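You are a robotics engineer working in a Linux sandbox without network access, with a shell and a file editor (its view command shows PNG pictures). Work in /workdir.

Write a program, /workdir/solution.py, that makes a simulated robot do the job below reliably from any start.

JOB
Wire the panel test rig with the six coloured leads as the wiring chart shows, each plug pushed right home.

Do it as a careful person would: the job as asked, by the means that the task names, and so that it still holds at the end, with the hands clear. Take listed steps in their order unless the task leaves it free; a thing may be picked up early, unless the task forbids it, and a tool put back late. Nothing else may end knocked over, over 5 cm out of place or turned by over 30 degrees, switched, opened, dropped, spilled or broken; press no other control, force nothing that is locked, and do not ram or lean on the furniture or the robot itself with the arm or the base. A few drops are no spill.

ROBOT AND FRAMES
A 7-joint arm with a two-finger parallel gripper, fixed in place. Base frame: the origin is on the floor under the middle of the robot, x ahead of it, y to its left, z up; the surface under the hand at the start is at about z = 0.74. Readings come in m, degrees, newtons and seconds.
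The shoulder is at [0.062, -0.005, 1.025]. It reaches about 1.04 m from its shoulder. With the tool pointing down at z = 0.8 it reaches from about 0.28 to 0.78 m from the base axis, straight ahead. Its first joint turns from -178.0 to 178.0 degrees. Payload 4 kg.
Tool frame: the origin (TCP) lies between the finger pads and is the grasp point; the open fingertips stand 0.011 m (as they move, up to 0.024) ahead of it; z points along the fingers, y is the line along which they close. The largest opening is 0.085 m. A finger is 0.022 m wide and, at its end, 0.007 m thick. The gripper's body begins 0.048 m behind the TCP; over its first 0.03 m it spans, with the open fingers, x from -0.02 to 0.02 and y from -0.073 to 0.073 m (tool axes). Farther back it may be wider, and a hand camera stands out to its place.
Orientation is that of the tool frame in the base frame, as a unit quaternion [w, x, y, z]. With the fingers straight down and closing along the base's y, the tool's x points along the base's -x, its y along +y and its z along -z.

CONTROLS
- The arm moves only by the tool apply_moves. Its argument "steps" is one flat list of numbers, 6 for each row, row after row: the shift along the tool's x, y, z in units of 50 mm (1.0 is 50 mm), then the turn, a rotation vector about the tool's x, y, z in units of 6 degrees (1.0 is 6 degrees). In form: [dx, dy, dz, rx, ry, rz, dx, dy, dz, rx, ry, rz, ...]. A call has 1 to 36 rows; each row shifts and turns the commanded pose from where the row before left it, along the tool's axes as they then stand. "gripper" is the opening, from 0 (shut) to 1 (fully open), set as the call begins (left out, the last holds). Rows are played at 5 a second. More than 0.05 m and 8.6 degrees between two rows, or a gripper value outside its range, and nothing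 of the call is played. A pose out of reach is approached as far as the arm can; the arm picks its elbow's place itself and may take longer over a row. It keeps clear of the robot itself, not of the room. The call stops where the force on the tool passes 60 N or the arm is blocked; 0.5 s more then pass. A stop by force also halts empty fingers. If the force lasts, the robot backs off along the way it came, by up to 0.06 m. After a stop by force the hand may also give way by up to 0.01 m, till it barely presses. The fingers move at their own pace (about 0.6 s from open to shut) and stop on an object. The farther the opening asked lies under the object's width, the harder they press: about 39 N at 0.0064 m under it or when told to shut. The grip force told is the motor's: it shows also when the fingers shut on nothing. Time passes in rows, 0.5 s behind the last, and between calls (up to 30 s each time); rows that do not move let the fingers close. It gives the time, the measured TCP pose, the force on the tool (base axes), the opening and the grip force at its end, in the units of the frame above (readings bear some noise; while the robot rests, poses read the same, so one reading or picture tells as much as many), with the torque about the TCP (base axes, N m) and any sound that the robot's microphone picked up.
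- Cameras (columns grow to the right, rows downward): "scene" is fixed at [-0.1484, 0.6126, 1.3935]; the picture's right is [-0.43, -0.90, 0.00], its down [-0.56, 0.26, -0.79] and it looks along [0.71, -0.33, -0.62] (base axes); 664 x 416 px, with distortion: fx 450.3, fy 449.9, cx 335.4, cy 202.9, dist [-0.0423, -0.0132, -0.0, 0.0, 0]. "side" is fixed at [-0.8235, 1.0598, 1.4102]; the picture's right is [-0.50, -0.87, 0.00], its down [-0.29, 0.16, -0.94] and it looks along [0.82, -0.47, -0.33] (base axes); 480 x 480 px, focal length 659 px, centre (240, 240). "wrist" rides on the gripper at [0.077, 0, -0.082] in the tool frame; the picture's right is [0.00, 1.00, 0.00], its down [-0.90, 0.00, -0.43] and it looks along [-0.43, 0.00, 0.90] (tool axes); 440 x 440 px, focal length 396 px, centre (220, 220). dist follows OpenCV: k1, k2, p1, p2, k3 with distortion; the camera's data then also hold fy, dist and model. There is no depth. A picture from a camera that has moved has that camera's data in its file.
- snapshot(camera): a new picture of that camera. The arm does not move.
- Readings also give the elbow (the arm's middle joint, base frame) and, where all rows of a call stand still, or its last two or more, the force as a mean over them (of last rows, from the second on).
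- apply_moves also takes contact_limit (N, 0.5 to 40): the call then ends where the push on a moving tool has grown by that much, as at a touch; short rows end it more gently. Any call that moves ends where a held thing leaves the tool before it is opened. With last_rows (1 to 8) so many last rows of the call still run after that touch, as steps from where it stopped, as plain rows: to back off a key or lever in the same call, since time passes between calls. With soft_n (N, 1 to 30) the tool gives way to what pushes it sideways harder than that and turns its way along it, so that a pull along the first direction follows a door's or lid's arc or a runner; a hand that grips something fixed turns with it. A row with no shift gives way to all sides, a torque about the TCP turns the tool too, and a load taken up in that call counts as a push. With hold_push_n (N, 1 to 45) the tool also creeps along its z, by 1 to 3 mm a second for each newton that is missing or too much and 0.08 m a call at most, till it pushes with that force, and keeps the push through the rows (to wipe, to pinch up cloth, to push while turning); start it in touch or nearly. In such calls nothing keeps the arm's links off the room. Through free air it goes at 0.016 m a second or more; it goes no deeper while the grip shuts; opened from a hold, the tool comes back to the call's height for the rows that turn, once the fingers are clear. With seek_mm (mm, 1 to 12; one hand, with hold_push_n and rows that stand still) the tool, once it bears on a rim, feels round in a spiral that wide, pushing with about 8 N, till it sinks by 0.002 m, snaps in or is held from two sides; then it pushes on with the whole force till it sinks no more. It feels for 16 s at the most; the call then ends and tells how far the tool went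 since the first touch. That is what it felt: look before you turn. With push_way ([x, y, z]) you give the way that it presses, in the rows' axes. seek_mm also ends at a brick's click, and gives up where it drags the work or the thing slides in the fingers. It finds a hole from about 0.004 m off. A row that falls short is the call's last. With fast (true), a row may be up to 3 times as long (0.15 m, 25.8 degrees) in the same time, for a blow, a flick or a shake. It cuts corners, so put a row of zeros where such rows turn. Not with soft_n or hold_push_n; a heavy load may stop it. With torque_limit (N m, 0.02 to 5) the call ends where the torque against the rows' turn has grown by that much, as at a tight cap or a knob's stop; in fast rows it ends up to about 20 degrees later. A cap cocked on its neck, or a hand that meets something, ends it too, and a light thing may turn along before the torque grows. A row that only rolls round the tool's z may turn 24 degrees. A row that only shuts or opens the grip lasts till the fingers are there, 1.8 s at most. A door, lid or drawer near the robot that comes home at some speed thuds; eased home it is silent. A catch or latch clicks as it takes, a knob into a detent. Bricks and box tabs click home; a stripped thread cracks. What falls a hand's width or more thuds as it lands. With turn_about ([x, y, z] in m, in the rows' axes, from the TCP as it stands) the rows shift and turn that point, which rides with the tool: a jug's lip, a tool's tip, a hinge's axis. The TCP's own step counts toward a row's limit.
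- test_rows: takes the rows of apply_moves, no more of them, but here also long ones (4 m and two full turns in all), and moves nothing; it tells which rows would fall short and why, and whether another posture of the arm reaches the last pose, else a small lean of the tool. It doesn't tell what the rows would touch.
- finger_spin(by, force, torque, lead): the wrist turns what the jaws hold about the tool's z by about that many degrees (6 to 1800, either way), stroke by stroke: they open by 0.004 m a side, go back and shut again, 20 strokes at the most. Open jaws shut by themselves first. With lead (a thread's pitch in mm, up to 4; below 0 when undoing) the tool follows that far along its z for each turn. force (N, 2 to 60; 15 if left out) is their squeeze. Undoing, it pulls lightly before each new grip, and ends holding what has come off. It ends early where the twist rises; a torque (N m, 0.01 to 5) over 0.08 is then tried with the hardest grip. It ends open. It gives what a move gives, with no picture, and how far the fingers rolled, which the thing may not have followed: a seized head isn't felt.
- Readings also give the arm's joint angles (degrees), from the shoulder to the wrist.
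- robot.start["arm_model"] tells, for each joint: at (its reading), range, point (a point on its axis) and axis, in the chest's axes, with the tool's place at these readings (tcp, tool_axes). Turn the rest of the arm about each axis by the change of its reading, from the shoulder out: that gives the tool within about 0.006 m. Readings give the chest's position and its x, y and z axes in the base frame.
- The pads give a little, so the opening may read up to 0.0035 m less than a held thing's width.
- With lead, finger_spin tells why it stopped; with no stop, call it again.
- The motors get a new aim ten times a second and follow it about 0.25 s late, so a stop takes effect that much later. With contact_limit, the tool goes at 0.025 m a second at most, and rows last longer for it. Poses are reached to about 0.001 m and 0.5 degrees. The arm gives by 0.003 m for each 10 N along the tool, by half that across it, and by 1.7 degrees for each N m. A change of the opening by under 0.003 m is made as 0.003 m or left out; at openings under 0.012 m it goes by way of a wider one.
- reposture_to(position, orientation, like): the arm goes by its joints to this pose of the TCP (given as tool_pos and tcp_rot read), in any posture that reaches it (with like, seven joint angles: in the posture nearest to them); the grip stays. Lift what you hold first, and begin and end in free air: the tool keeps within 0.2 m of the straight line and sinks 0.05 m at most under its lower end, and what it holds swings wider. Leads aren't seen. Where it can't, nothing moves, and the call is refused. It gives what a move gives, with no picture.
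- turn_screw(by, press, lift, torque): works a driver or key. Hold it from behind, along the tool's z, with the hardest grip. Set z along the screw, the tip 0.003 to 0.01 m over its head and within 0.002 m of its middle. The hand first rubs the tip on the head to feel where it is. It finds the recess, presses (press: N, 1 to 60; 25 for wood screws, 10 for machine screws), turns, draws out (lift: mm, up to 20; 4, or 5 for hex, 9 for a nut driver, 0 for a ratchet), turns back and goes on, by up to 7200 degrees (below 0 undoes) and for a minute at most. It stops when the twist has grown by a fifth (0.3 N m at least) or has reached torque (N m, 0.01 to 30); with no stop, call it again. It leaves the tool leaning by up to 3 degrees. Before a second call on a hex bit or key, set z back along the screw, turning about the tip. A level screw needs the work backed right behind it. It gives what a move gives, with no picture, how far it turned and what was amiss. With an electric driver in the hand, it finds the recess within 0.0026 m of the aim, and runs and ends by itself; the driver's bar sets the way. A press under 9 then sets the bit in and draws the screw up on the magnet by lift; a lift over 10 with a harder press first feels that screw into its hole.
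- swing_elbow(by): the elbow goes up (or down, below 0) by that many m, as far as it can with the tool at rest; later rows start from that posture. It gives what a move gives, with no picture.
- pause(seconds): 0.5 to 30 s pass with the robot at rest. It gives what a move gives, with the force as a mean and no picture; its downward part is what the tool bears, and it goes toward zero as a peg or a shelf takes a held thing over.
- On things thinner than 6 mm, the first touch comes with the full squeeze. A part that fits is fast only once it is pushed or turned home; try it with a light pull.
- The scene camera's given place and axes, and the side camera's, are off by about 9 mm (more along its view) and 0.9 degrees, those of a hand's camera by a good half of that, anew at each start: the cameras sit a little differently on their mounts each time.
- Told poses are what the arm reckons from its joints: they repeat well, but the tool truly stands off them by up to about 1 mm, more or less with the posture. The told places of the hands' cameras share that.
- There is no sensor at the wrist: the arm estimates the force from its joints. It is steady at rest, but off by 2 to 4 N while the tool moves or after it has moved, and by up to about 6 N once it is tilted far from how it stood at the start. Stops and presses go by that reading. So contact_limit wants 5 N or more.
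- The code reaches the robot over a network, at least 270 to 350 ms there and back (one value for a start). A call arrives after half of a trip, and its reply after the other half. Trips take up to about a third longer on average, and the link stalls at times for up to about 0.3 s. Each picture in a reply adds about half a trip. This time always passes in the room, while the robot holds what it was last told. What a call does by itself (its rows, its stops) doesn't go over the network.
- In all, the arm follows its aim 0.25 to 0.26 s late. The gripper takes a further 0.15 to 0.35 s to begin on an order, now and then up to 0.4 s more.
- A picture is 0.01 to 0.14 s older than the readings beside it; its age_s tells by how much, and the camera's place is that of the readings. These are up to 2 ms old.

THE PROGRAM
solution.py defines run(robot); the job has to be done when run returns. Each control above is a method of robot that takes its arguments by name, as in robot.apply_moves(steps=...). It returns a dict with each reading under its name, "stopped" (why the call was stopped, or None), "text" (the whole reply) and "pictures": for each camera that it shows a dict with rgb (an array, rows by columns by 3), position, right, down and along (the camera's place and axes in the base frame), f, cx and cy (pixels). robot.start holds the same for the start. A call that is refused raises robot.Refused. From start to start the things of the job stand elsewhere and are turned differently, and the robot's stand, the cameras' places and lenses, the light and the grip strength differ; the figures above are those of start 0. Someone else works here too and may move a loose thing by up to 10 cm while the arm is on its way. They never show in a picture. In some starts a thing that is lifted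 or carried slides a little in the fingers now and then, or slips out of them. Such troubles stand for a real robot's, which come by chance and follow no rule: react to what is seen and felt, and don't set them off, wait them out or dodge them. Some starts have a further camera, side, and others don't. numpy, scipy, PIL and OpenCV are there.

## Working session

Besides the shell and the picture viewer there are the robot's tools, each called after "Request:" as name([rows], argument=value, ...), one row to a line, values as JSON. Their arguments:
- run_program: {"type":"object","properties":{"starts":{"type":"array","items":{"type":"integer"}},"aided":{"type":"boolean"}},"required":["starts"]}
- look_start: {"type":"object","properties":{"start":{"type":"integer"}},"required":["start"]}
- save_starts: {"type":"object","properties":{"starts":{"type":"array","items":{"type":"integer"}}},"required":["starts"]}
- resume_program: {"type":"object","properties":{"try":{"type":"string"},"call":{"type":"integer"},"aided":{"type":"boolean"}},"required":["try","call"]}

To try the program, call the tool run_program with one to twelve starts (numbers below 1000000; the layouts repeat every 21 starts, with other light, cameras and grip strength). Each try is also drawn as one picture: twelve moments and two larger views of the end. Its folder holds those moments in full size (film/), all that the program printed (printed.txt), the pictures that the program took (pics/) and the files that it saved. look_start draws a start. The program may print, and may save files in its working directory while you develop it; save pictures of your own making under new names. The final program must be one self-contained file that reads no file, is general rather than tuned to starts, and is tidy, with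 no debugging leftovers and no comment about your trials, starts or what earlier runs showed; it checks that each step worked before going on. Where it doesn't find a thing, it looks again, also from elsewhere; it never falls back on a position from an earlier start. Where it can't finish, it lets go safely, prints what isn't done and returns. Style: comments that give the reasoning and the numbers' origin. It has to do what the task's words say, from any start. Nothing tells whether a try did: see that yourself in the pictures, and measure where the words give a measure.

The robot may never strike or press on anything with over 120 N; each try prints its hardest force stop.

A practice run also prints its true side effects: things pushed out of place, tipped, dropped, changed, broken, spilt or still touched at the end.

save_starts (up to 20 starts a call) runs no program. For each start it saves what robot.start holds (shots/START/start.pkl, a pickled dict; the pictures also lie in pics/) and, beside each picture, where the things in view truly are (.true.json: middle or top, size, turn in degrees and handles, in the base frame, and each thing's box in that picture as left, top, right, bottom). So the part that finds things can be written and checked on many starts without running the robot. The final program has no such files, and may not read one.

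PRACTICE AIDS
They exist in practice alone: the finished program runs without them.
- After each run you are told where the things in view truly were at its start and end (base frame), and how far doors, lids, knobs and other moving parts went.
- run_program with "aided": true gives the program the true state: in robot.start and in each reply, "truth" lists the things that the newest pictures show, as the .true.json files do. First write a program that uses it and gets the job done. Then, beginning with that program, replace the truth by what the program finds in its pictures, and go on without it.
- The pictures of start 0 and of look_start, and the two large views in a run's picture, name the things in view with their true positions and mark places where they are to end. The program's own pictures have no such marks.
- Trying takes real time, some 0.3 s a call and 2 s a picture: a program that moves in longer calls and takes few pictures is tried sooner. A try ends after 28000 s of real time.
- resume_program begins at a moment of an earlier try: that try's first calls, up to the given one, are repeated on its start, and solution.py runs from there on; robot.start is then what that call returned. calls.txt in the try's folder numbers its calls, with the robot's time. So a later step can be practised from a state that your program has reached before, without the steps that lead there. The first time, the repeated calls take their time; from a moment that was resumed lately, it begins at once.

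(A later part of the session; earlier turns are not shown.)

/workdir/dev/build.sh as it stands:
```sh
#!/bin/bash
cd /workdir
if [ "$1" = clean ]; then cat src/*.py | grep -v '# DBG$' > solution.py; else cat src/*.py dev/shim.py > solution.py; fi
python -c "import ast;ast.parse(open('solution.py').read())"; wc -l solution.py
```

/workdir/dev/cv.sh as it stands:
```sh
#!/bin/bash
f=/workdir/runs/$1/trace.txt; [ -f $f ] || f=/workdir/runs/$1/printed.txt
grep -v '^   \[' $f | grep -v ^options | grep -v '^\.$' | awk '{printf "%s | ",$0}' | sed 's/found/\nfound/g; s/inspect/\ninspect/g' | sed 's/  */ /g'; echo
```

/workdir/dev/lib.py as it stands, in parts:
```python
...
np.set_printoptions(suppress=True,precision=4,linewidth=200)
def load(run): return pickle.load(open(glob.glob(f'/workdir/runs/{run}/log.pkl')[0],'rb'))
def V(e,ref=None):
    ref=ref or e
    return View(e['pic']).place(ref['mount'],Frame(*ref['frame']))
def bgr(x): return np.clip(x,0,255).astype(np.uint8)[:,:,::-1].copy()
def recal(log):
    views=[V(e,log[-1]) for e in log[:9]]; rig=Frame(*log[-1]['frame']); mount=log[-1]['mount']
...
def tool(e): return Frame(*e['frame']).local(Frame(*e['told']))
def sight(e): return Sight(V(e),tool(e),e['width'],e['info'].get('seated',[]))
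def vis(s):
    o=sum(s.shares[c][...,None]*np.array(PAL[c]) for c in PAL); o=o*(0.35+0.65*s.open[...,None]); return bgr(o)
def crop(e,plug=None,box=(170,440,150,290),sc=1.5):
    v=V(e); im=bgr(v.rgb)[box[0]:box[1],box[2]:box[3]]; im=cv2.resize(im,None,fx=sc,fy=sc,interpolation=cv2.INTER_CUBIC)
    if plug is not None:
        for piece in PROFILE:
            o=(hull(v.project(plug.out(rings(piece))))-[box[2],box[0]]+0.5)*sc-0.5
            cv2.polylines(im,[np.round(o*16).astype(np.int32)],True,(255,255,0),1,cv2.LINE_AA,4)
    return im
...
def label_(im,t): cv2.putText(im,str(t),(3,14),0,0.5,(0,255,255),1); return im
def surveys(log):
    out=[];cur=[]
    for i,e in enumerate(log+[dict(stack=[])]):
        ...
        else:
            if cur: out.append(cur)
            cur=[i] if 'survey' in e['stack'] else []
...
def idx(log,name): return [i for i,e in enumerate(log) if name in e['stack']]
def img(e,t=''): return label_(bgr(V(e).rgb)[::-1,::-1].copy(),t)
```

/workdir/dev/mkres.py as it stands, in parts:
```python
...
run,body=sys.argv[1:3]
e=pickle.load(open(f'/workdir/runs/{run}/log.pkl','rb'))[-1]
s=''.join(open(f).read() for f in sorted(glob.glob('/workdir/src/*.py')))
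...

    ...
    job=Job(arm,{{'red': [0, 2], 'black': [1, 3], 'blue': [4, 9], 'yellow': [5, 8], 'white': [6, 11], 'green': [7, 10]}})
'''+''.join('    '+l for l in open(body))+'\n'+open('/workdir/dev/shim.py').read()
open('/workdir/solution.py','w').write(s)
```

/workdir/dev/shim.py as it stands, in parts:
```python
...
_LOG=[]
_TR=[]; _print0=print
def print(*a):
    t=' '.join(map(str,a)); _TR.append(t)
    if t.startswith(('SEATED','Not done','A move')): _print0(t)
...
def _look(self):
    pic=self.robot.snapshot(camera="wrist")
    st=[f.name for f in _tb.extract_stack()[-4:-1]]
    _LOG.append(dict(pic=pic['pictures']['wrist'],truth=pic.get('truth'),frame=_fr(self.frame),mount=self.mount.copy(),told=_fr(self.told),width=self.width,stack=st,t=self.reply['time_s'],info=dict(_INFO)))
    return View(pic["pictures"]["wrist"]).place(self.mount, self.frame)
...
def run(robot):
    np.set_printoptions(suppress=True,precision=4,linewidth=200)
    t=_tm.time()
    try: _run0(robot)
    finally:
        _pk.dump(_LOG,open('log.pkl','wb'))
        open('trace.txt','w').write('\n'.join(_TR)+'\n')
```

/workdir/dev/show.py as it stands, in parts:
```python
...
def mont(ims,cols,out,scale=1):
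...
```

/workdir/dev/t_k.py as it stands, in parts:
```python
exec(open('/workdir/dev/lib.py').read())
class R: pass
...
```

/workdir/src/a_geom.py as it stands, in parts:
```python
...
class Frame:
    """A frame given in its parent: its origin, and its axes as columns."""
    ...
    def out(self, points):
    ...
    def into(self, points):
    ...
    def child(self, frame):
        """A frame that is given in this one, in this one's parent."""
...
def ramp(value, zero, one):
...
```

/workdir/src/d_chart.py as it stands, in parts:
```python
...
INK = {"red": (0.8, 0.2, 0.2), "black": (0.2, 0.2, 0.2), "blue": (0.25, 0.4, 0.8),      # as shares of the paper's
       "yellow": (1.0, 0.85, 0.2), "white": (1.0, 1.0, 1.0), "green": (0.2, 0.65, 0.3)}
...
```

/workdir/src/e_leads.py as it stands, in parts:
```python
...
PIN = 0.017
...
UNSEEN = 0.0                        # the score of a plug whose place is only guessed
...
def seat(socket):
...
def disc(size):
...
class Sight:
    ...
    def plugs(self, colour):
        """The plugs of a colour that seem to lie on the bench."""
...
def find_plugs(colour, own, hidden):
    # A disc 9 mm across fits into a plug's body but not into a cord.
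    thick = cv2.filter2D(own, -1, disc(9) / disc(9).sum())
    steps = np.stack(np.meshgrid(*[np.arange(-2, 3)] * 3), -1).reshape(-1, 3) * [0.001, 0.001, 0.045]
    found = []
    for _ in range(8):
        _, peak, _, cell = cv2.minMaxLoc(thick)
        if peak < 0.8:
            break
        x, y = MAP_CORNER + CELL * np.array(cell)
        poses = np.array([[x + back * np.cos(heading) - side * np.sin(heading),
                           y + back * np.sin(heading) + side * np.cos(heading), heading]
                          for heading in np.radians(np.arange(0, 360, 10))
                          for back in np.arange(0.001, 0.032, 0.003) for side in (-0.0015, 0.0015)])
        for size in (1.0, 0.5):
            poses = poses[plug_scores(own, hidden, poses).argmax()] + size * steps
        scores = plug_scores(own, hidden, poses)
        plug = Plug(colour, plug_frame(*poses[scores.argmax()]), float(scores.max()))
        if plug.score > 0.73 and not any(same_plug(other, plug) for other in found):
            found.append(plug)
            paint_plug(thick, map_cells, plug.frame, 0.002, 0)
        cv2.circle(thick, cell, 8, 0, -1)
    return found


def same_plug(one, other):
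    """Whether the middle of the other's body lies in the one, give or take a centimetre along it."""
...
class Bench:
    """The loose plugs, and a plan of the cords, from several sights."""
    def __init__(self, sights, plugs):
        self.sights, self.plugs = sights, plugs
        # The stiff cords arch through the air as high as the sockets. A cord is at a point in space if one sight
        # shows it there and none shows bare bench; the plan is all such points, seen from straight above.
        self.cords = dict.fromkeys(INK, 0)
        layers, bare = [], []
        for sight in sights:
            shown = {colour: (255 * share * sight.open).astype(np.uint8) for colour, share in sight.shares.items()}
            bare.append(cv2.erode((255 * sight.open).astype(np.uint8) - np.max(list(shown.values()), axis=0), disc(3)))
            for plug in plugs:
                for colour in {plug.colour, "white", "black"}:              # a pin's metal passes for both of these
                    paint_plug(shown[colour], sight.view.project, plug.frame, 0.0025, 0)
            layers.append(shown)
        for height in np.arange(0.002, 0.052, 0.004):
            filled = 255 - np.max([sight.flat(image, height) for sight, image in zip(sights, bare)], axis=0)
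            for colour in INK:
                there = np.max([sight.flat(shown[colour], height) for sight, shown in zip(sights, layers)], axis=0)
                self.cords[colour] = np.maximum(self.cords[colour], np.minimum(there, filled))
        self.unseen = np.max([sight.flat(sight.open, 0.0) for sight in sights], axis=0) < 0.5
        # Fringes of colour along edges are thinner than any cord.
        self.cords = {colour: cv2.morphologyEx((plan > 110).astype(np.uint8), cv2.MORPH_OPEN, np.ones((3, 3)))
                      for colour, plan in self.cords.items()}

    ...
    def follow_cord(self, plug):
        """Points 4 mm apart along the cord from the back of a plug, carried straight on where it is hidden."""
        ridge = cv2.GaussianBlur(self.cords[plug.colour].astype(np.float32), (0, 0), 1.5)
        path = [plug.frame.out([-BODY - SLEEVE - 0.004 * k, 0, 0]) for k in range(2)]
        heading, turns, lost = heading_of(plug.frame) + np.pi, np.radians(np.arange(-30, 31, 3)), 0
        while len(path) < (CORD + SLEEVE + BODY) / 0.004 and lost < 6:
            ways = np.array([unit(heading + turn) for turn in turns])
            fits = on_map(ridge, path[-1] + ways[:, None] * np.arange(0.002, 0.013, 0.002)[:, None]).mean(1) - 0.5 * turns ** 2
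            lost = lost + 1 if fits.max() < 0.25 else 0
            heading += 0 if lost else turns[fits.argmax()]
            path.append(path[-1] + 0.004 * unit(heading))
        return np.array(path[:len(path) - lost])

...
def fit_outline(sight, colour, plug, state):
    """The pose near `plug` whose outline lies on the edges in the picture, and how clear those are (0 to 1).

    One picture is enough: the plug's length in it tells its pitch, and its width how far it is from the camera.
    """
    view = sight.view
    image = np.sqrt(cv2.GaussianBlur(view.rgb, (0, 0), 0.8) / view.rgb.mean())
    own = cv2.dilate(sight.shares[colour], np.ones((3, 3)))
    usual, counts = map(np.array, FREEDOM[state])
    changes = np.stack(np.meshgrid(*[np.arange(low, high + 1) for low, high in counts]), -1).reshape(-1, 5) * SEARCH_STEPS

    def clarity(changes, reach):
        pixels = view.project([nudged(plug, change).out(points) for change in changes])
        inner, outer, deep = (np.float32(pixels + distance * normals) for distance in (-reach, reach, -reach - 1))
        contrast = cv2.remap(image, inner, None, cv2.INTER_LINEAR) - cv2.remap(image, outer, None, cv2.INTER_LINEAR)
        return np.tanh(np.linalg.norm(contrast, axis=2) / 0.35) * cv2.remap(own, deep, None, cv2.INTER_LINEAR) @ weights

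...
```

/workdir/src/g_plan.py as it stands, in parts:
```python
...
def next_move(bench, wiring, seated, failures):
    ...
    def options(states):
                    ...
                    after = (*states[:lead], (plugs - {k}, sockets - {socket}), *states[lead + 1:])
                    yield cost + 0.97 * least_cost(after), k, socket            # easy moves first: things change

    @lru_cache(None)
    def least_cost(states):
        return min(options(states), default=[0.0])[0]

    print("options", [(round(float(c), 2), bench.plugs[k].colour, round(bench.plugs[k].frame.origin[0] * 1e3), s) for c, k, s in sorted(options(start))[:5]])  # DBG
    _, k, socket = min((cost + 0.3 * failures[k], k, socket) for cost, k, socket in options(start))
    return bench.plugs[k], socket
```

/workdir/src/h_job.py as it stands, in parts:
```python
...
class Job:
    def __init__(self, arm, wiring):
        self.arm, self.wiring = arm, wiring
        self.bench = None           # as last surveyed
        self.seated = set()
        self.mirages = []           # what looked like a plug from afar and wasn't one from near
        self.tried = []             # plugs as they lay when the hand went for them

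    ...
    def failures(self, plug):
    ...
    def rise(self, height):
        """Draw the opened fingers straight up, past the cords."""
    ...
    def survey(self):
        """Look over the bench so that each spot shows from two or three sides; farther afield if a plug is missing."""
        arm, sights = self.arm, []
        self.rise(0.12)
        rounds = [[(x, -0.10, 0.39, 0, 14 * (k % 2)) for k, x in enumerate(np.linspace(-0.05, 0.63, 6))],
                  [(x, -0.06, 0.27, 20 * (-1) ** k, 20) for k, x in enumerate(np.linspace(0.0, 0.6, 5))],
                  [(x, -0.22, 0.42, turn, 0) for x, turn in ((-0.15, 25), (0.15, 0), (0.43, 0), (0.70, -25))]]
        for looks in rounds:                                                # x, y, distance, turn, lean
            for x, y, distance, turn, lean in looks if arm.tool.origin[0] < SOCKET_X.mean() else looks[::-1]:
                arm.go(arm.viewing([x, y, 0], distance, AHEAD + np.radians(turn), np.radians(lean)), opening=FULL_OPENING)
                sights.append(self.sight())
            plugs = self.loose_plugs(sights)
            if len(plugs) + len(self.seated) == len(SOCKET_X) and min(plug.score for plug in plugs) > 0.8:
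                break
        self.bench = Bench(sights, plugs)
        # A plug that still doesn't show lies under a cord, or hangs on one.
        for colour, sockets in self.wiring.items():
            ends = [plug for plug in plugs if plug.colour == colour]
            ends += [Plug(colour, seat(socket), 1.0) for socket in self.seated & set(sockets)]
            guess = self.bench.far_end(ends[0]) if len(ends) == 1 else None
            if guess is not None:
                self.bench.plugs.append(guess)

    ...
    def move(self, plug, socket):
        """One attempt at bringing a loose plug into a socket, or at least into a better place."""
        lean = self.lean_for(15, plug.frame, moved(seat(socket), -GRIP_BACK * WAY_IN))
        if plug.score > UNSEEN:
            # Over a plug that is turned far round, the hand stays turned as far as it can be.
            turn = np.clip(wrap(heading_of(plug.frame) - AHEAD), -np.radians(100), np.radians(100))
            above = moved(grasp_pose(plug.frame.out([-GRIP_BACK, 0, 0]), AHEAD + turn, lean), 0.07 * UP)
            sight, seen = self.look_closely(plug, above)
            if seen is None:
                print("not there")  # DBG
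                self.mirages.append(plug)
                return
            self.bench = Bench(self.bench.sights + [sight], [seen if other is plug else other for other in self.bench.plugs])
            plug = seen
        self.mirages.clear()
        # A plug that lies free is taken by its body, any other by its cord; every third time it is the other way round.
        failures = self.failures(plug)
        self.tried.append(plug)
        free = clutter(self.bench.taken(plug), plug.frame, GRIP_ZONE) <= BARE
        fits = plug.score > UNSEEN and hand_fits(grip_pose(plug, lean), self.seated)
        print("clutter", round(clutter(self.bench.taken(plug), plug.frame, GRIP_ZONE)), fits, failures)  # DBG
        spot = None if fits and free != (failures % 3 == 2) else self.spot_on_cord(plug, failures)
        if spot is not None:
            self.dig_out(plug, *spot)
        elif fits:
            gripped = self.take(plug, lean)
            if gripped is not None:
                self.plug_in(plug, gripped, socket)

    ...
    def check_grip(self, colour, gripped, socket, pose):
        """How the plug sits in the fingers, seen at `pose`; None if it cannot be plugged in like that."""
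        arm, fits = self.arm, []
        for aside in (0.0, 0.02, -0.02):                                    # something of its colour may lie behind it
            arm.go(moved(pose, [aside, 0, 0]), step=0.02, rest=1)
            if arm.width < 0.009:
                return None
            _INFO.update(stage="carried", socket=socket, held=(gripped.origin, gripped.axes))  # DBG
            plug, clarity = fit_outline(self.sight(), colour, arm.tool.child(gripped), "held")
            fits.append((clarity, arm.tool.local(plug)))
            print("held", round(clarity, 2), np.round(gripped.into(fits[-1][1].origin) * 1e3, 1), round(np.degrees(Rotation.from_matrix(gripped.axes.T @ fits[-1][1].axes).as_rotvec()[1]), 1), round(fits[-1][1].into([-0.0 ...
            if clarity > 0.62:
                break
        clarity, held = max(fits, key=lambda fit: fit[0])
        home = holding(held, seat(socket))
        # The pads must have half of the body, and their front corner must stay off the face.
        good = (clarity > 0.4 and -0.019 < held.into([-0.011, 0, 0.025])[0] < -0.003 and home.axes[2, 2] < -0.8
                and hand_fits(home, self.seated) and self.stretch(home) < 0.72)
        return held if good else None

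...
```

```bash
cd /workdir && python - <<'E'
s=open('src/e_leads.py').read()
s=s.replace("        self.sights, self.plugs = sights, plugs\n","        self.plugs = plugs\n")
open('src/e_leads.py','w').write(s)
s=open('src/h_job.py').read()
s=s.replace("        self.bench = None           # as last surveyed\n","        self.sights = []            # of the last survey\n        self.bench = None           # as they showed it\n")
s=s.replace("        arm, sights = self.arm, []\n        self.rise(0.12)\n","        arm, sights = self.arm, self.sights\n        sights.clear()\n        self.rise(0.12)\n")
s=s.replace("Bench(self.bench.sights + [sight]","Bench(self.sights + [sight]")
open('src/h_job.py','w').write(s)
s=open('dev/shim.py').read()
s=s.replace("_TR=[]; _print0=print","_TF=open('trace.txt','w'); _LF=open('log.pkl','wb'); _print0=print")
s=s.replace("_TR.append(t)","_TF.write(t+'\\n'); _TF.flush()")
s=s.replace("    _LOG.append(dict(","    _LOG.append(0); _pk.dump(dict(").replace("info=dict(_INFO)))","info=dict(_INFO)),_LF); _LF.flush()")
s=s[:s.index("        _pk.dump(_LOG,open")]+"        import resource; _print0('rss %d MB'%(resource.getrusage(0).ru_maxrss/1024))\n"
open('dev/shim.py','w').write(s)
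s=open('dev/lib.py').read()
s=s.replace("def load(run): return pickle.load(open(glob.glob(f'/workdir/runs/{run}/log.pkl')[0],'rb'))","""def load(run):
    f=open(glob.glob(f'/workdir/runs/{run}/log.pkl')[0],'rb'); out=[]
    while True:
        try: x=pickle.load(f)
        except EOFError: return out
        out+=x if isinstance(x,list) else [x]""")
open('dev/lib.py','w').write(s)
s=open('dev/mkres.py').read()
s=s.replace("e=pickle.load(open(f'/workdir/runs/{run}/log.pkl','rb'))[-1]","exec(open('/workdir/dev/lib.py').read()); run,body=sys.argv[1:3]; e=load(run)[-1]")
open('dev/mkres.py','w').write(s)
E
cat dev/shim.py | head -20; cat > dev/sv.sh <<'E'
#!/bin/bash
# short view: only the moves that were not plain
for r in "$@"; do echo "## $r"; /workdir/dev/cv.sh $r | sed 's/close [01]\.[0-9]* [0-9.]* \[[^]]*\] [-0-9.]* | //g; s/clutter 0 True 0 | //; s/^inspect.*SEATED/SEATED/' | sed -E 's/^found [0-9]+ of [0-9]+ \[[^]]*\] \| === take ([a-z]+) \[[^]]*\] [-0-9]+ -> ([0-9]+) \| (held [^|]*\| )+depth [^|]*\| snap (16|20) \| gap [0-9]+ [-0-9.]+ [0-9.]+ \| $/OK:\1>\2/' | awk '/^OK:/{printf "%s ",substr($0,4); n=1; next} NF{if(n)print ""; n=0; print}'; done
E
chmod +x dev/sv.sh; dev/sv.sh 018_start{9,11,13,16,17,39}
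```

```text
# ==== DEV SHIM ====
import pickle as _pk, time as _tm, sys as _sys, traceback as _tb
_LOG=[]
_TF=open('trace.txt','w'); _LF=open('log.pkl','wb'); _print0=print
def print(*a):
    t=' '.join(map(str,a)); _TF.write(t+'\n'); _TF.flush()
    if t.startswith(('SEATED','Not done','A move')): _print0(t)
def _fr(f): return (f.origin.copy(),f.axes.copy())
_look0=Arm.look
def _look(self):
    pic=self.robot.snapshot(camera="wrist")
    st=[f.name for f in _tb.extract_stack()[-4:-1]]
    _LOG.append(0); _pk.dump(dict(pic=pic['pictures']['wrist'],truth=pic.get('truth'),frame=_fr(self.frame),mount=self.mount.copy(),told=_fr(self.told),width=self.width,stack=st,t=self.reply['time_s'],info=dict(_INFO)),_LF); _LF.flush()
    return View(pic["pictures"]["wrist"]).place(self.mount, self.frame)
_INFO={}
Arm.look=_look
_note0=Arm.note
def _note(self,reply):
    _note0(self,reply)
## 018_start9
green>7 black>1 red>2 red>0 white>11 green>10 blue>4 
found 5 of 5 [0.0] | === take yellow [ 376. -617.] -88 -> 5 | clutter 576 False 0 | spots 97 46 3 | dig out yellow length 54 [ 374. -562.] -90 | cord not there | 
found 5 of 5 [0.0] | === take yellow [ 373. -618.] -91 -> 5 | clutter 624 False 1 | spots 97 46 0 | dig out yellow length 70 [ 375. -547.] -91 | cord not there | 
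found 5 of 5 [0.0] | === take yellow [ 400. -148.] 80 -> 8 | clutter 37 True 0 | spots 110 46 8 | dig out yellow length 82 [ 386. -229.] 80 | cord width 0.0031 | set down [ 409. -151.] 60 | 
yellow>8 blue>9 yellow>5 black>3 white>6 
SEATED 12 | 
## 018_start11
green>7 blue>4 red>2 black>1 red>0 black>3 
found 6 of 6 [] | === take white [528. -90.] 101 -> 11 | held 0.61 [-0.1 -0.1 -0.8] 3.3 -8.3 | held 0.67 [0.1 0.2 0. ] -7.2 -8.4 | depth [574.5 -16.7 40.9] | depth [574.3 -8.8 45.5] | gap 11 9.29 0.86 | shove width 0.0067 | gap 11 6.22 0.85 | shove width 0.0073 | snap 25 | gap 11 -0.26 0.83 | 
yellow>5 yellow>8 
found 3 of 3 [] | === take green [ 399. -106.] 65 -> 10 | not there | 
found 3 of 3 [0.0] | === take green [ 401. -105.] 63 -> 10 | clutter 559 False 0 | spots 96 46 20 | dig out green length 154 [ 303. -219.] 18 | cord width 0.0032 | set down [ 374. -244.] 60 | 
found 3 of 3 [] | === take blue [276. -62.] 94 -> 9 | clutter 533 True 0 | spots 96 46 13 | dig out blue length 114 [ 264. -175.] 63 | cord width 0.0032 | set down [ 205. -250.] 75 | 
green>10 blue>9 white>6 
SEATED 12 | 
## 018_start13
white>11 
found 11 of 11 [] | === take green [368. -45.] 96 -> 10 | held 0.8 [-0.2 0.1 -0.4] 1.3 -8.2 | depth [530.4 -12.2 40.1] | snap 25 | gap 10 -0.5 0.76 | 
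yellow>8 green>7 black>1 red>0 red>2 
found 5 of 5 [] | === take blue [193. -77.] 41 -> 4 | go back 0.0 | 
blue>4 blue>9 
found 3 of 3 [0.82] | === take black [ 59. -64.] 97 -> 3 | clutter 2 True 0 | held 0.84 [ 1.2 -0.1 -0.7] 2.8 -8.9 | depth [176.8 -11.2 40. ] | snap 20 | gap 3 -0.65 0.94 | 
found 2 of 2 [0.82] | === take yellow [352. -65.] 107 -> 5 | clutter 699 True 0 | spots 95 46 26 | dig out yellow length 186 [ 451. -217.] 163 | cord width 0.0032 | set down [ 374. -212.] 135 | 
found 2 of 2 [0.8] | === take yellow [377. -73.] -119 -> 5 | clutter 208 True 0 | spots 94 46 12 | dig out yellow length 106 [ 356. -145.] 94 | cord width 0.0029 | set down [ 415. -245.] 135 | 
yellow>5 white>6 
SEATED 12 | 
## 018_start16
white>11 green>10 green>7 blue>4 yellow>5 
found 7 of 7 [] | === take white [637. -66.] 97 -> 6 | held 0.66 [ 1.6 -0.3 -0.7] 2.5 -9.7 | depth [297.1 -10.5 41. ] | snap 25 | gap 6 0.16 0.85 | 
black>1 
found 5 of 5 [] | === take yellow [484. -42.] 79 -> 8 | clutter 23 True 0 | spots 42 36 27 | dig out yellow length 190 [ 403. -211.] 43 | cord width 0.0032 | set down [ 308. -215.] 45 | 
blue>9 red>2 black>3 
found 2 of 2 [0.86] | === take yellow [476. -87.] 56 -> 8 | clutter 692 True 0 | spots 20 14 362 | dig out yellow length 54 [ 447. -137.] 64 | cord width 0.0052 | 
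found 2 of 2 [] | === take red [ 82. -87.] 87 -> 0 | clutter 46 True 0 | spots 96 46 15 | dig out red length 122 [ 98. -206.] 127 | cord width 0.0032 | set down [ 12. -232.] 90 | 
red>0 
found 1 of 1 [] | === take yellow [474. -87.] 61 -> 8 | clutter 440 True 1 | spots 33 27 257 | dig out yellow length 158 [ 379. -167.] -48 | cord width 0.0032 | set down [ 359. -211.] 15 | go back 0.0041 | 
found 1 of 1 [] | === take yellow [ 493. -126.] 43 -> 8 | clutter 68 True 0 | spots 47 41 6 | dig out yellow length 54 [ 452. -163.] 40 | cord width 0.0032 | set down [ 498. -207.] 75 | 
yellow>8 
SEATED 12 | 
## 018_start17
green>7 blue>4 red>2 black>3 red>0 yellow>5 black>1 white>11 green>10 white>6 
found 2 of 2 [] | === take yellow [ 482. -133.] 23 -> 8 | clutter 369 True 0 | spots 97 46 17 | dig out yellow length 134 [ 361. -190.] 29 | cord width 0.0029 | set down [ 357. -175.] 45 | 
found 2 of 2 [] | === take yellow [446. -73.] 37 -> 8 | held 0.75 [ 4.5 1. -2.2] 8.5 -11.9 | depth [409.9 -3.5 41.3] | snap 25 | gap 8 -0.48 0.83 | 
found 1 of 1 [] | === take blue [ 262. -113.] 97 -> 9 | clutter 275 True 0 | spots 96 46 8 | dig out blue length 82 [ 264. -196.] 72 | cord width 0.0032 | set down [ 232. -207.] 90 | 
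found 1 of 1 [] | === take blue [ 257. -122.] 66 -> 9 | clutter 1 True 0 | held 0.81 [ 2.7 1. -2.2] 8.3 -10.7 | depth [453.8 -4.8 40.7] | snap 25 | gap 9 -1.02 0.79 | 
SEATED 12 | 
## 018_start39
green>10 
found 11 of 11 [] | === take blue [201. -79.] 83 -> 4 | clutter 3 True 0 | held 0.87 [ 0.1 -0.1 -0. ] -0.0 -7.6 | depth [216.9 -7. 41.5] | snap 16 | gap 4 -0.27 0.84 | 
green>7 black>1 red>0 red>2 black>3 yellow>8 blue>9 yellow>5 white>11 white>6 
SEATED 12 | 
```

```bash
cd /workdir && grep -n -A12 "take white \[528" runs/018_start11/trace.txt | cut -c1-150 | head -5; cat > dev/t_k.py <<'E'
exec(open('/workdir/dev/lib.py').read())
ims=[]
log=load('018_start11')
ii=[i for i in idx(log,'check_grip') if log[i]['info']['colour']=='white']
for i in ii:
    e=log[i]; s=sight(e); g=tool(e).child(Frame(*e['info']['held'])); p,c=fit_outline(s,'white',g,'held')
    ims+= [crop(e,None,(230,440,150,290),2),label_(crop(e,p,(230,440,150,290),2),'%d %.2f'%(i,c))]
    if i==ii[1]: ims.append(cv2.resize(vis(s)[230:440,150:290],None,fx=2,fy=2))
mont(ims[:5],5,'v/z.png',1.0)
log=load('018_start9'); sv=surveys(log); k=[j for j,s in enumerate(sv) if len(s)>10][0]
mont([img(log[i],i) for i in sv[k][:6] if 0.2<tool(log[i]).origin[0]<0.55],3,'v/y.png',1.0)
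E
python dev/t_k.py
```

```text
220:=== take white [528. -90.] 101 -> 11
221-   [ 419.2 #77] look_closely/go p[ 532.1 -112.5   97.8] F[ 0.2 -0.1 -0.8] w19.2 q[-90, 79, -91, 79, -105, -79, 22] 
222-close 1.0 0.96 [-0.7  0.1  0. ] 0.7
223-clutter 0 True 0
224-   [ 421.7 #78] look_closely/go p[ 533.9 -114.8   45. ] F[ 1.2 -0.1 -0.1] w19.2 q[-90, 83, -88, 80, -102, -74, 22] 
```

View /workdir/v/z.png

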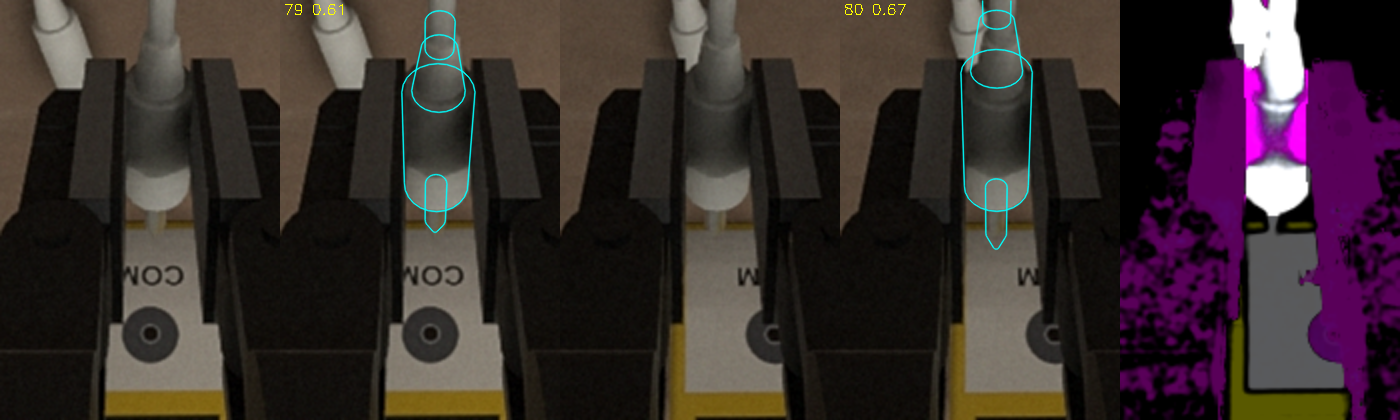

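View /workdir/v/y.png

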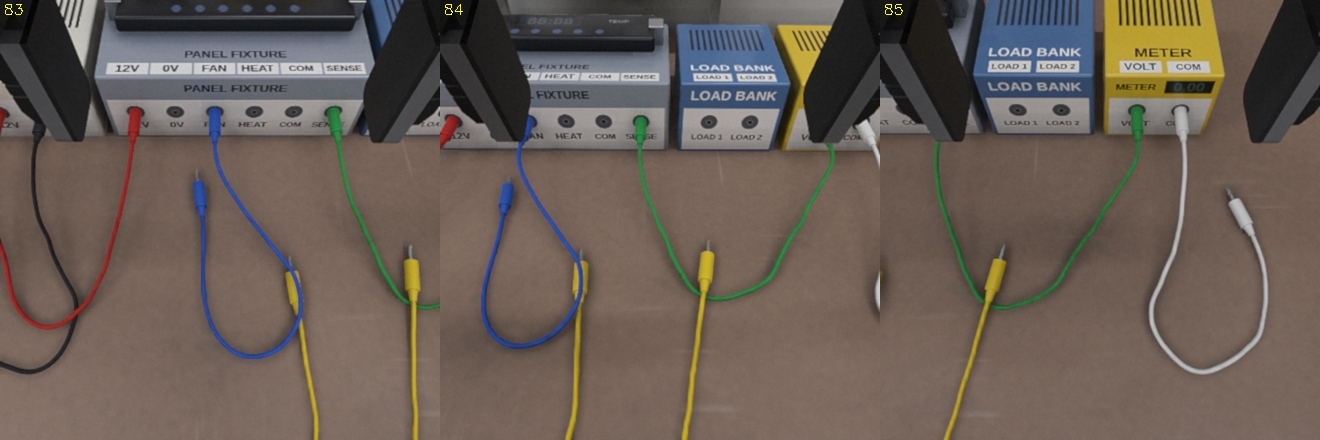

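```bash
cd /workdir && cat dev/t_d.py; cat > dev/t_h.py <<'E'
exec(open('/workdir/dev/lib.py').read())
for run in sys.argv[1:]:
    log=load(run); out=[]
    for i in idx(log,'check_grip'):
        e=log[i]
        if e['info']['colour']!='white': continue
        s=sight(e); g=tool(e).child(Frame(*e['info']['held'])); r=[]
        for mode in (0,1):
            if mode: s.shares['white']=np.maximum(s.shares['white'],s.shares['black'])
            p,c=fit_outline(s,'white',g,'held'); t=g.into(p.out([PIN,0,0]))*1e3
            r.append('%.2f z%.1f p%.0f'%(c,t[2],np.degrees(Rotation.from_matrix(g.axes.T@p.axes).as_rotvec()[1])))
        out.append('%d: '%i+' / '.join(r))
    print(run,' | '.join(out))
E
python dev/t_h.py 017_start{27,1,2,3,4,5} 018_start{9,11,13,16,17,39}
```

```text
exec(open('/workdir/dev/lib.py').read())
import collections
for run in sys.argv[1:]:
    log=load(run); sv=surveys(log)
    for g in sv[::4]:
        ss=[sight(log[i]) for i in g[:6]]; out=[]
        for c in INK:
            ps=[]
            for p in sorted([p for s in ss for p in s.plugs(c)],key=lambda p:-p.score):
                if not any(same_plug(q,p) for q in ps): ps.append(p)
            W={'red': [0, 2], 'black': [1, 3], 'blue': [4, 9], 'yellow': [5, 8], 'white': [6, 11], 'green': [7, 10]}
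            n=len(set(W[c])-set(log[g[0]]['info']['seated']))
            out.append(f"{c[:3]}{n}:"+','.join('%d'%(p.score*100)+('@%d,%d'%(p.frame.origin[0]*1e3,p.frame.origin[1]*1e3) if p.score<0.85 else '') for p in ps))
        print(run[4:],g[0],' '.join(out))
017_start27 115: 0.71 z-0.8 p2 / 0.73 z0.9 p-1 | 143: 0.67 z-1.4 p2 / 0.70 z-1.1 p2
017_start1 19: 0.59 z-3.1 p6 / 0.70 z-0.7 p1 | 20: 0.59 z-3.6 p7 / 0.70 z-0.6 p1 | 21: 0.58 z-3.7 p6 / 0.69 z-2.5 p5 | 158: 0.65 z-0.6 p0 / 0.77 z-2.5 p8
017_start2 49: 0.70 z-0.3 p1 / 0.72 z0.3 p-0 | 147: 0.73 z-0.0 p-1 / 0.78 z0.1 p-0
017_start3 59: 0.70 z-0.3 p1 / 0.72 z-0.3 p1 | 78: 0.68 z-2.5 p4 / 0.71 z-2.2 p5
017_start4 87: 0.65 z-1.0 p1 / 0.64 z-1.0 p2 | 154: 0.70 z-2.1 p3 / 0.74 z-0.5 p1
017_start5 69: 0.52 z0.6 p-1 / 0.69 z0.7 p-1 | 70: 0.55 z1.0 p-1 / 0.71 z0.8 p-1 | 71: 0.52 z0.7 p-1 / 0.69 z0.6 p-1 | 157: 0.62 z-0.2 p-0 / 0.77 z0.0 p1 | 158: 0.64 z-0.6 p-1 / 0.80 z-0.0 p0
018_start9 59: 0.65 z-2.3 p4 / 0.70 z0.5 p-1 | 179: 0.67 z0.2 p-0 / 0.76 z0.2 p-0
018_start11 79: 0.61 z-1.7 p3 / 0.76 z-2.0 p4 | 80: 0.67 z2.2 p-7 / 0.83 z-0.5 p0 | 166: 0.65 z0.1 p-2 / 0.78 z-0.1 p0
018_start13 19: 0.74 z0.3 p0 / 0.75 z0.4 p0 | 155: 0.81 z1.4 p-2 / 0.81 z1.3 p-2
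018_start16 19: 0.74 z-0.9 p2 / 0.74 z-0.7 p3 | 69: 0.66 z-1.5 p3 / 0.76 z0.3 p-1
018_start17 89: 0.62 z-1.6 p3 / 0.67 z0.6 p2 | 90: 0.64 z-1.8 p3 / 0.68 z0.1 p-0 | 110: 0.65 z-2.5 p4 / 0.77 z-0.3 p1
018_start39 119: 0.80 z-2.4 p4 / 0.80 z-2.5 p5 | 129: 0.79 z-1.4 p2 / 0.78 z-1.0 p2
```

```bash
cd /workdir && cat > dev/t_k.py <<'E'
exec(open('/workdir/dev/lib.py').read())
rows=[[],[],[]]
for run,i in (('017_start1',19),('017_start1',158),('018_start9',59),('018_start11',79),('018_start11',80),('018_start17',110),('018_start16',69)):
    e=load(run)[i]; s=sight(e); g=tool(e).child(Frame(*e['info']['held'])); box=(225,365,180,260)
    im=crop(e,None,box,2.4); rows[0].append(np.uint8(255*(im/255)**0.6))
    for mode in (0,1):
        if mode: s.shares['white']=np.maximum(s.shares['white'],s.shares['black'])
        p,c=fit_outline(s,'white',g,'held'); rows[1+mode].append(label_(np.uint8(255*(crop(e,p,box,2.4)/255)**0.6),'%d %.2f'%(i,c)))
mont(sum(rows,[]),7,'v/z.png',1.0)
E
python dev/t_k.py
```

```text
(no output)
```

View /workdir/v/z.png

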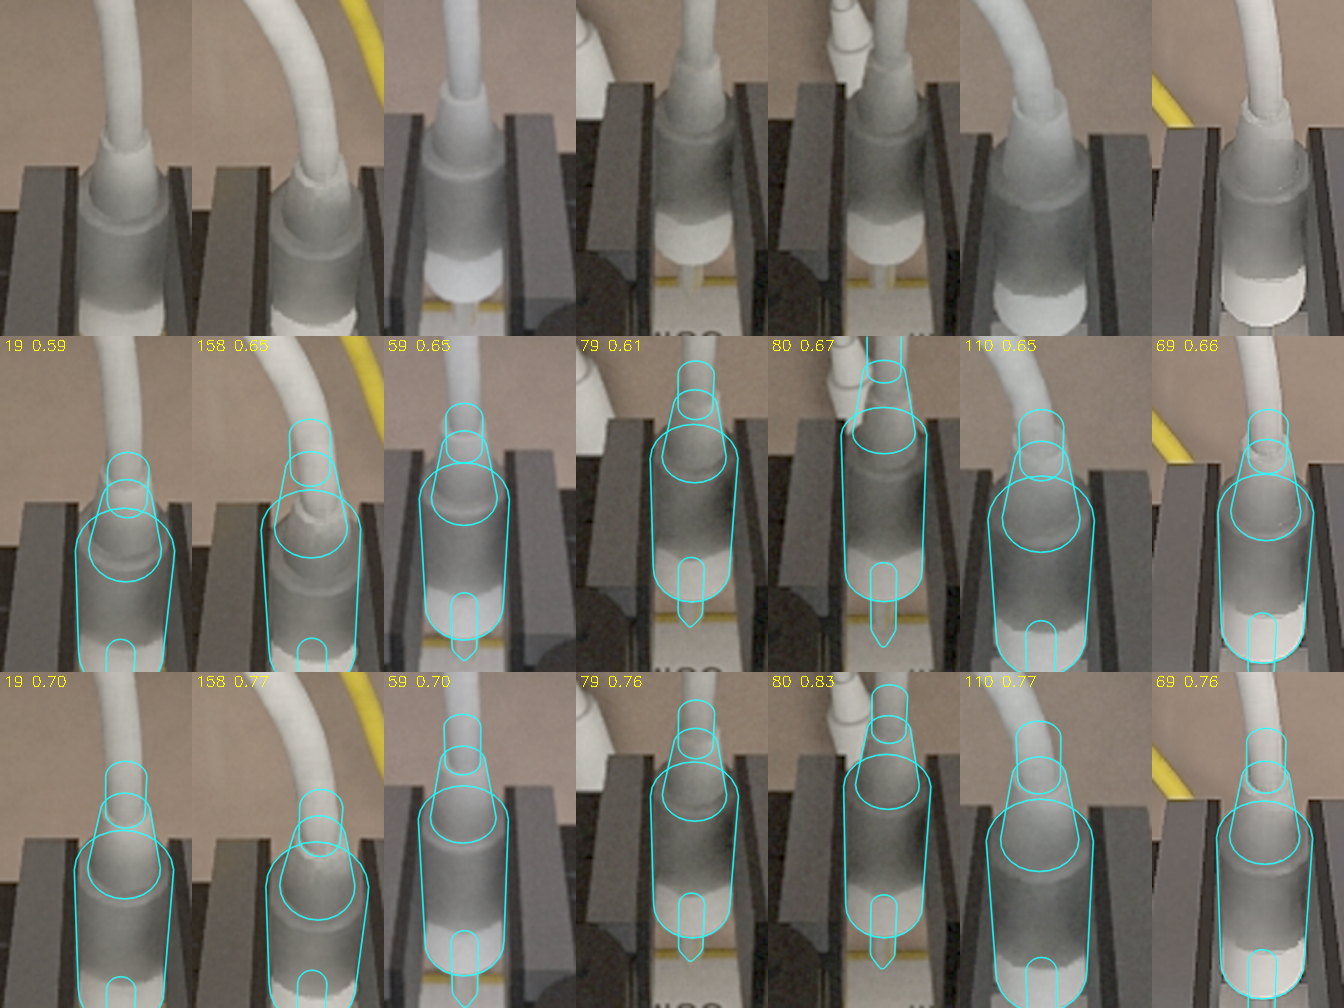

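```bash
cd /workdir && python - <<'E'
s=open('src/e_leads.py').read()
old="""    own = cv2.dilate(sight.shares[colour], np.ones((3, 3)))
"""
new="""    own = sight.shares[colour]
    if colour == "white":                                                   # shaded, it is dark and differs only in hue
        own = np.maximum(own, sight.shares["black"])
        image = np.dstack([image, WW * cv2.GaussianBlur(own, (0, 0), 0.8)])
    own = cv2.dilate(own, np.ones((3, 3)))
"""
assert old in s
open('src/e_leads.py','w').write(s.replace(old,new))
E
cat > dev/t_h.py <<'E'
exec(open('/workdir/dev/lib.py').read())
for run in sys.argv[1:]:
    log=load(run); out=[]
    for i in idx(log,'check_grip'):
        e=log[i]
        if e['info']['colour']!='white': continue
        s=sight(e); g=tool(e).child(Frame(*e['info']['held'])); r=[]
        for WW in (0,0.25,0.5):
            p,c=fit_outline(s,'white',g,'held'); t=g.into(p.out([PIN,0,0]))*1e3
            r.append('%.2f z%.1f p%.0f'%(c,t[2],np.degrees(Rotation.from_matrix(g.axes.T@p.axes).as_rotvec()[1])))
        out.append('%d: '%i+' / '.join(r))
    g=[]
    for i in idx(log,'gap'):
        e=log[i]
        if e['info']['socket'] in (6,11):
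            s=sight(e); r=[]
            for WW in (0,0.25,0.5):
                p,c=fit_outline(s,'white',seat(e['info']['socket']),'seated'); r.append('%.1f'%(-p.origin[1]*1e3))
            g.append('/'.join(r))
    print(run[4:],' | '.join(out),'  GAP',*g)
E
python dev/t_h.py 017_start{27,1,2,3,4,5} 018_start{9,11,13,16,17,39}
```

```text
start27 115: 0.73 z0.9 p-1 / 0.78 z0.6 p-1 / 0.85 z0.5 p-0 | 143: 0.70 z-1.1 p2 / 0.75 z0.1 p-0 / 0.81 z0.2 p1   GAP -0.1/-0.1/-0.2 0.3/0.3/0.4
start1 19: 0.70 z-0.7 p1 / 0.73 z-0.8 p1 / 0.78 z-0.7 p1 | 20: 0.70 z-0.6 p1 / 0.74 z-0.6 p1 / 0.79 z-0.7 p1 | 21: 0.69 z-2.5 p5 / 0.74 z-0.9 p0 / 0.79 z-1.2 p-0 | 158: 0.77 z-2.5 p8 / 0.80 z-2.8 p7 / 0.83 z-3.1 p6   GAP -0.3/-0.3/-0.2 6.8/6.8/6.8 -0.6/-0.4/-0.3 -0.5/-0.5/-0.5 -0.0/-0.0/-0.0
start2 49: 0.72 z0.3 p-0 / 0.78 z0.0 p-0 / 0.85 z-0.0 p0 | 147: 0.78 z0.1 p-0 / 0.79 z-0.0 p0 / 0.83 z-0.4 p1   GAP 0.0/0.0/0.0 0.1/0.1/0.2 -0.0/0.0/0.0 0.2/0.2/0.2
start3 59: 0.72 z-0.3 p1 / 0.77 z0.7 p-0 / 0.84 z0.7 p-0 | 78: 0.71 z-2.2 p5 / 0.76 z-2.3 p5 / 0.82 z-2.6 p4   GAP 0.4/0.4/0.4 -0.2/-0.1/-0.0 0.1/0.1/0.4 0.2/0.2/0.2
start4 87: 0.64 z-1.0 p2 / 0.70 z0.1 p-1 / 0.74 z-0.1 p-2 | 154: 0.74 z-0.5 p1 / 0.77 z-0.7 p1 / 0.81 z-0.8 p1   GAP -0.3/-0.3/-0.4 -0.3/-0.3/-0.2 -0.2/-0.2/-0.1 -0.3/-0.3/-0.3
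start5 69: 0.69 z0.7 p-1 / 0.73 z0.6 p-1 / 0.77 z0.7 p-1 | 70: 0.71 z0.8 p-1 / 0.76 z0.9 p-1 / 0.81 z0.8 p-1 | 71: 0.69 z0.6 p-1 / 0.73 z0.7 p-1 / 0.77 z0.6 p-1 | 157: 0.77 z0.0 p1 / 0.82 z-0.2 p1 / 0.87 z-0.3 p1 | 158: 0.80 z-0.0 p0 / 0.83 z-0.1 p1 / 0.88 z-0.3 p1   GAP -0.9/-0.9/-0.7 -0.0/0.0/0.1 -0.3/-0.1/0.0 -1.1/-1.1/-0.5
start9 59: 0.70 z0.5 p-1 / 0.74 z0.4 p-0 / 0.80 z0.2 p-0 | 179: 0.76 z0.2 p-0 / 0.79 z0.0 p-0 / 0.84 z-0.1 p0   GAP -0.4/-0.4/-0.4 0.1/0.0/0.1 0.0/0.0/-0.0 0.2/0.1/0.2
start11 79: 0.76 z-2.0 p4 / 0.80 z-0.2 p1 / 0.87 z-0.3 p1 | 80: 0.83 z-0.5 p0 / 0.86 z-0.4 p1 / 0.89 z-0.6 p0 | 166: 0.78 z-0.1 p0 / 0.82 z-0.0 p0 / 0.86 z-1.6 p3   GAP 9.3/9.3/9.1 6.2/6.1/6.1 -0.3/-0.2/-0.3 -0.3/-0.2/-0.1 -0.3/-0.3/-0.2 -0.5/-0.5/-0.6
start13 19: 0.75 z0.4 p0 / 0.81 z0.2 p-0 / 0.89 z0.1 p-0 | 155: 0.81 z1.3 p-2 / 0.86 z0.8 p-1 / 0.93 z0.8 p-1   GAP -0.2/-0.2/-0.2 -0.1/-0.0/0.0 -0.3/-0.2/-0.2 -0.2/-0.2/-0.2
start16 19: 0.74 z-0.7 p3 / 0.79 z0.3 p0 / 0.83 z0.2 p-0 | 69: 0.76 z0.3 p-1 / 0.78 z0.2 p-0 / 0.82 z0.2 p-1   GAP 0.0/0.0/-0.0 0.2/0.2/0.2 -0.1/-0.0/0.1 0.3/0.3/0.2
start17 89: 0.67 z0.6 p2 / 0.70 z0.4 p1 / 0.75 z0.6 p2 | 90: 0.68 z0.1 p-0 / 0.72 z0.0 p-0 / 0.79 z0.0 p0 | 110: 0.77 z-0.3 p1 / 0.81 z-0.9 p-1 / 0.86 z-0.7 p-1   GAP 0.3/0.3/0.2 -0.1/-0.1/-0.1 -0.2/-0.2/-0.2 0.1/0.1/0.1
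start39 119: 0.80 z-2.5 p5 / 0.84 z-1.0 p2 / 0.92 z-1.1 p-1 | 129: 0.78 z-1.0 p2 / 0.84 z-0.9 p2 / 0.90 z-0.7 p1   GAP -0.2/-0.2/-0.3 -0.1/-0.1/-0.1 -0.0/-0.0/-0.0 0.1/0.1/-0.0
```

```bash
cd /workdir && python - <<'E'
s=open('src/e_leads.py').read()
s=s.replace("WW * cv2","0.3 * cv2")
old="""    # A disc 9 mm across fits into a plug's body but not into a cord.
    thick = cv2.filter2D(own, -1, disc(9) / disc(9).sum())
"""
new="""    # A disc 9 mm across fits into a plug's body but not into a cord.
    thick = cv2.filter2D(own + 0.5 * hidden, -1, disc(9) / disc(9).sum())
"""
assert old in s; s=s.replace(old,new)
s=s.replace("        if peak < 0.8:\n","        if peak < 0.78:\n")
old="""        ridge = cv2.GaussianBlur(self.cords[plug.colour].astype(np.float32), (0, 0), 1.5)
"""
new="""        ridge = cv2.GaussianBlur(self.cords[plug.colour].astype(np.float32), (0, 0), 1.5)
        ridge[[0, -1]] = ridge[:, [0, -1]] = 0                              # it ends where the map does
"""
assert old in s; s=s.replace(old,new)
open('src/e_leads.py','w').write(s)
s=open('src/g_plan.py').read()
old="""    _, k, socket = min((cost + 0.3 * failures[k], k, socket) for cost, k, socket in options(start))
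"""
new="""    _, k, socket = min((cost + 0.3 * failures[k] + (bench.plugs[k].score == UNSEEN), k, socket)
                       for cost, k, socket in options(start))
"""
assert old in s; s=s.replace(old,new)
open('src/g_plan.py','w').write(s)
s=open('src/h_job.py').read()
s=s.replace("clarity > 0.62","clarity > 0.65")
open('src/h_job.py','w').write(s)
E
cat > dev/t_d.py <<'E'
exec(open('/workdir/dev/lib.py').read())
W={'red': [0, 2], 'black': [1, 3], 'blue': [4, 9], 'yellow': [5, 8], 'white': [6, 11], 'green': [7, 10]}
for run in sys.argv[1:]:
    log=load(run); sv=surveys(log); tt=0
    for g in sv[1::2]:
        ss=[sight(log[i]) for i in g[:6]]; out=[]
        for c in INK:
            ps=[]; n=len(set(W[c])-set(log[g[0]]['info']['seated']))
            if not n: continue
            t=time.time(); al=[p for s in ss for p in s.plugs(c)]; tt+=time.time()-t
            for p in sorted(al,key=lambda p:-p.score):
                if not any(same_plug(q,p) for q in ps): ps.append(p)
            if len(ps)!=n or min(p.score for p in ps)<0.9: out.append(f"{c[:3]}{n}:"+','.join('%d'%(p.score*100)+('@%d,%d'%(p.frame.origin[0]*1e3,p.frame.origin[1]*1e3) if p.score<0.9 else '') for p in ps))
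        if out: print(run[4:],g[0],' '.join(out))
    print(run,'time',round(tt/len(sv[1::2]),2))
E
python dev/t_d.py 017_start{27,1,5} 018_start{9,11,13,16}
```

```text
start27 77 yel1:99,74@373,-112
start27 97 yel1:99,73@374,-113
start27 117 gre2:97,89@373,-51
start27 155 gre1:
017_start27 time 0.37
start1 83 yel1:83@366,-144
start1 103 yel1:83@366,-144
start1 122 yel1:80@364,-138
017_start1 time 0.24
017_start5 time 0.36
start9 81 yel2:99
start9 113 yel2:99
start9 141 yel1:84@276,-158
018_start9 time 0.32
018_start11 time 0.35
start13 119 yel1:82@351,-65
018_start13 time 0.37
start16 61 yel1:99,75@280,-13,73@334,-133
start16 81 yel1:98,76@310,-66,73@333,-131
start16 105 yel1:86@477,-85,74@279,-14
start16 125 yel1:86@476,-86,75@307,-69,73@279,-12
start16 142 yel1:97,74@307,-67,73@323,-124
start16 160 yel1:99,74@278,-15
018_start16 time 0.42
```

```bash
cd /workdir && python - <<'E'
s=open('src/g_plan.py').read()
old="""    _, k, socket = min((cost + 0.3 * failures[k] + (bench.plugs[k].score == UNSEEN), k, socket)
                       for cost, k, socket in options(start))
"""
new="""    # A plug that shows poorly can wait: other moves may uncover it.
    _, k, socket = min((cost + 0.3 * failures[k] + ramp(bench.plugs[k].score, 0.85, 0.7), k, socket)
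                       for cost, k, socket in options(start))
"""
assert old in s; s=s.replace(old,new)
open('src/g_plan.py','w').write(s)
E
dev/build.sh
```

```text
1448 solution.py
```

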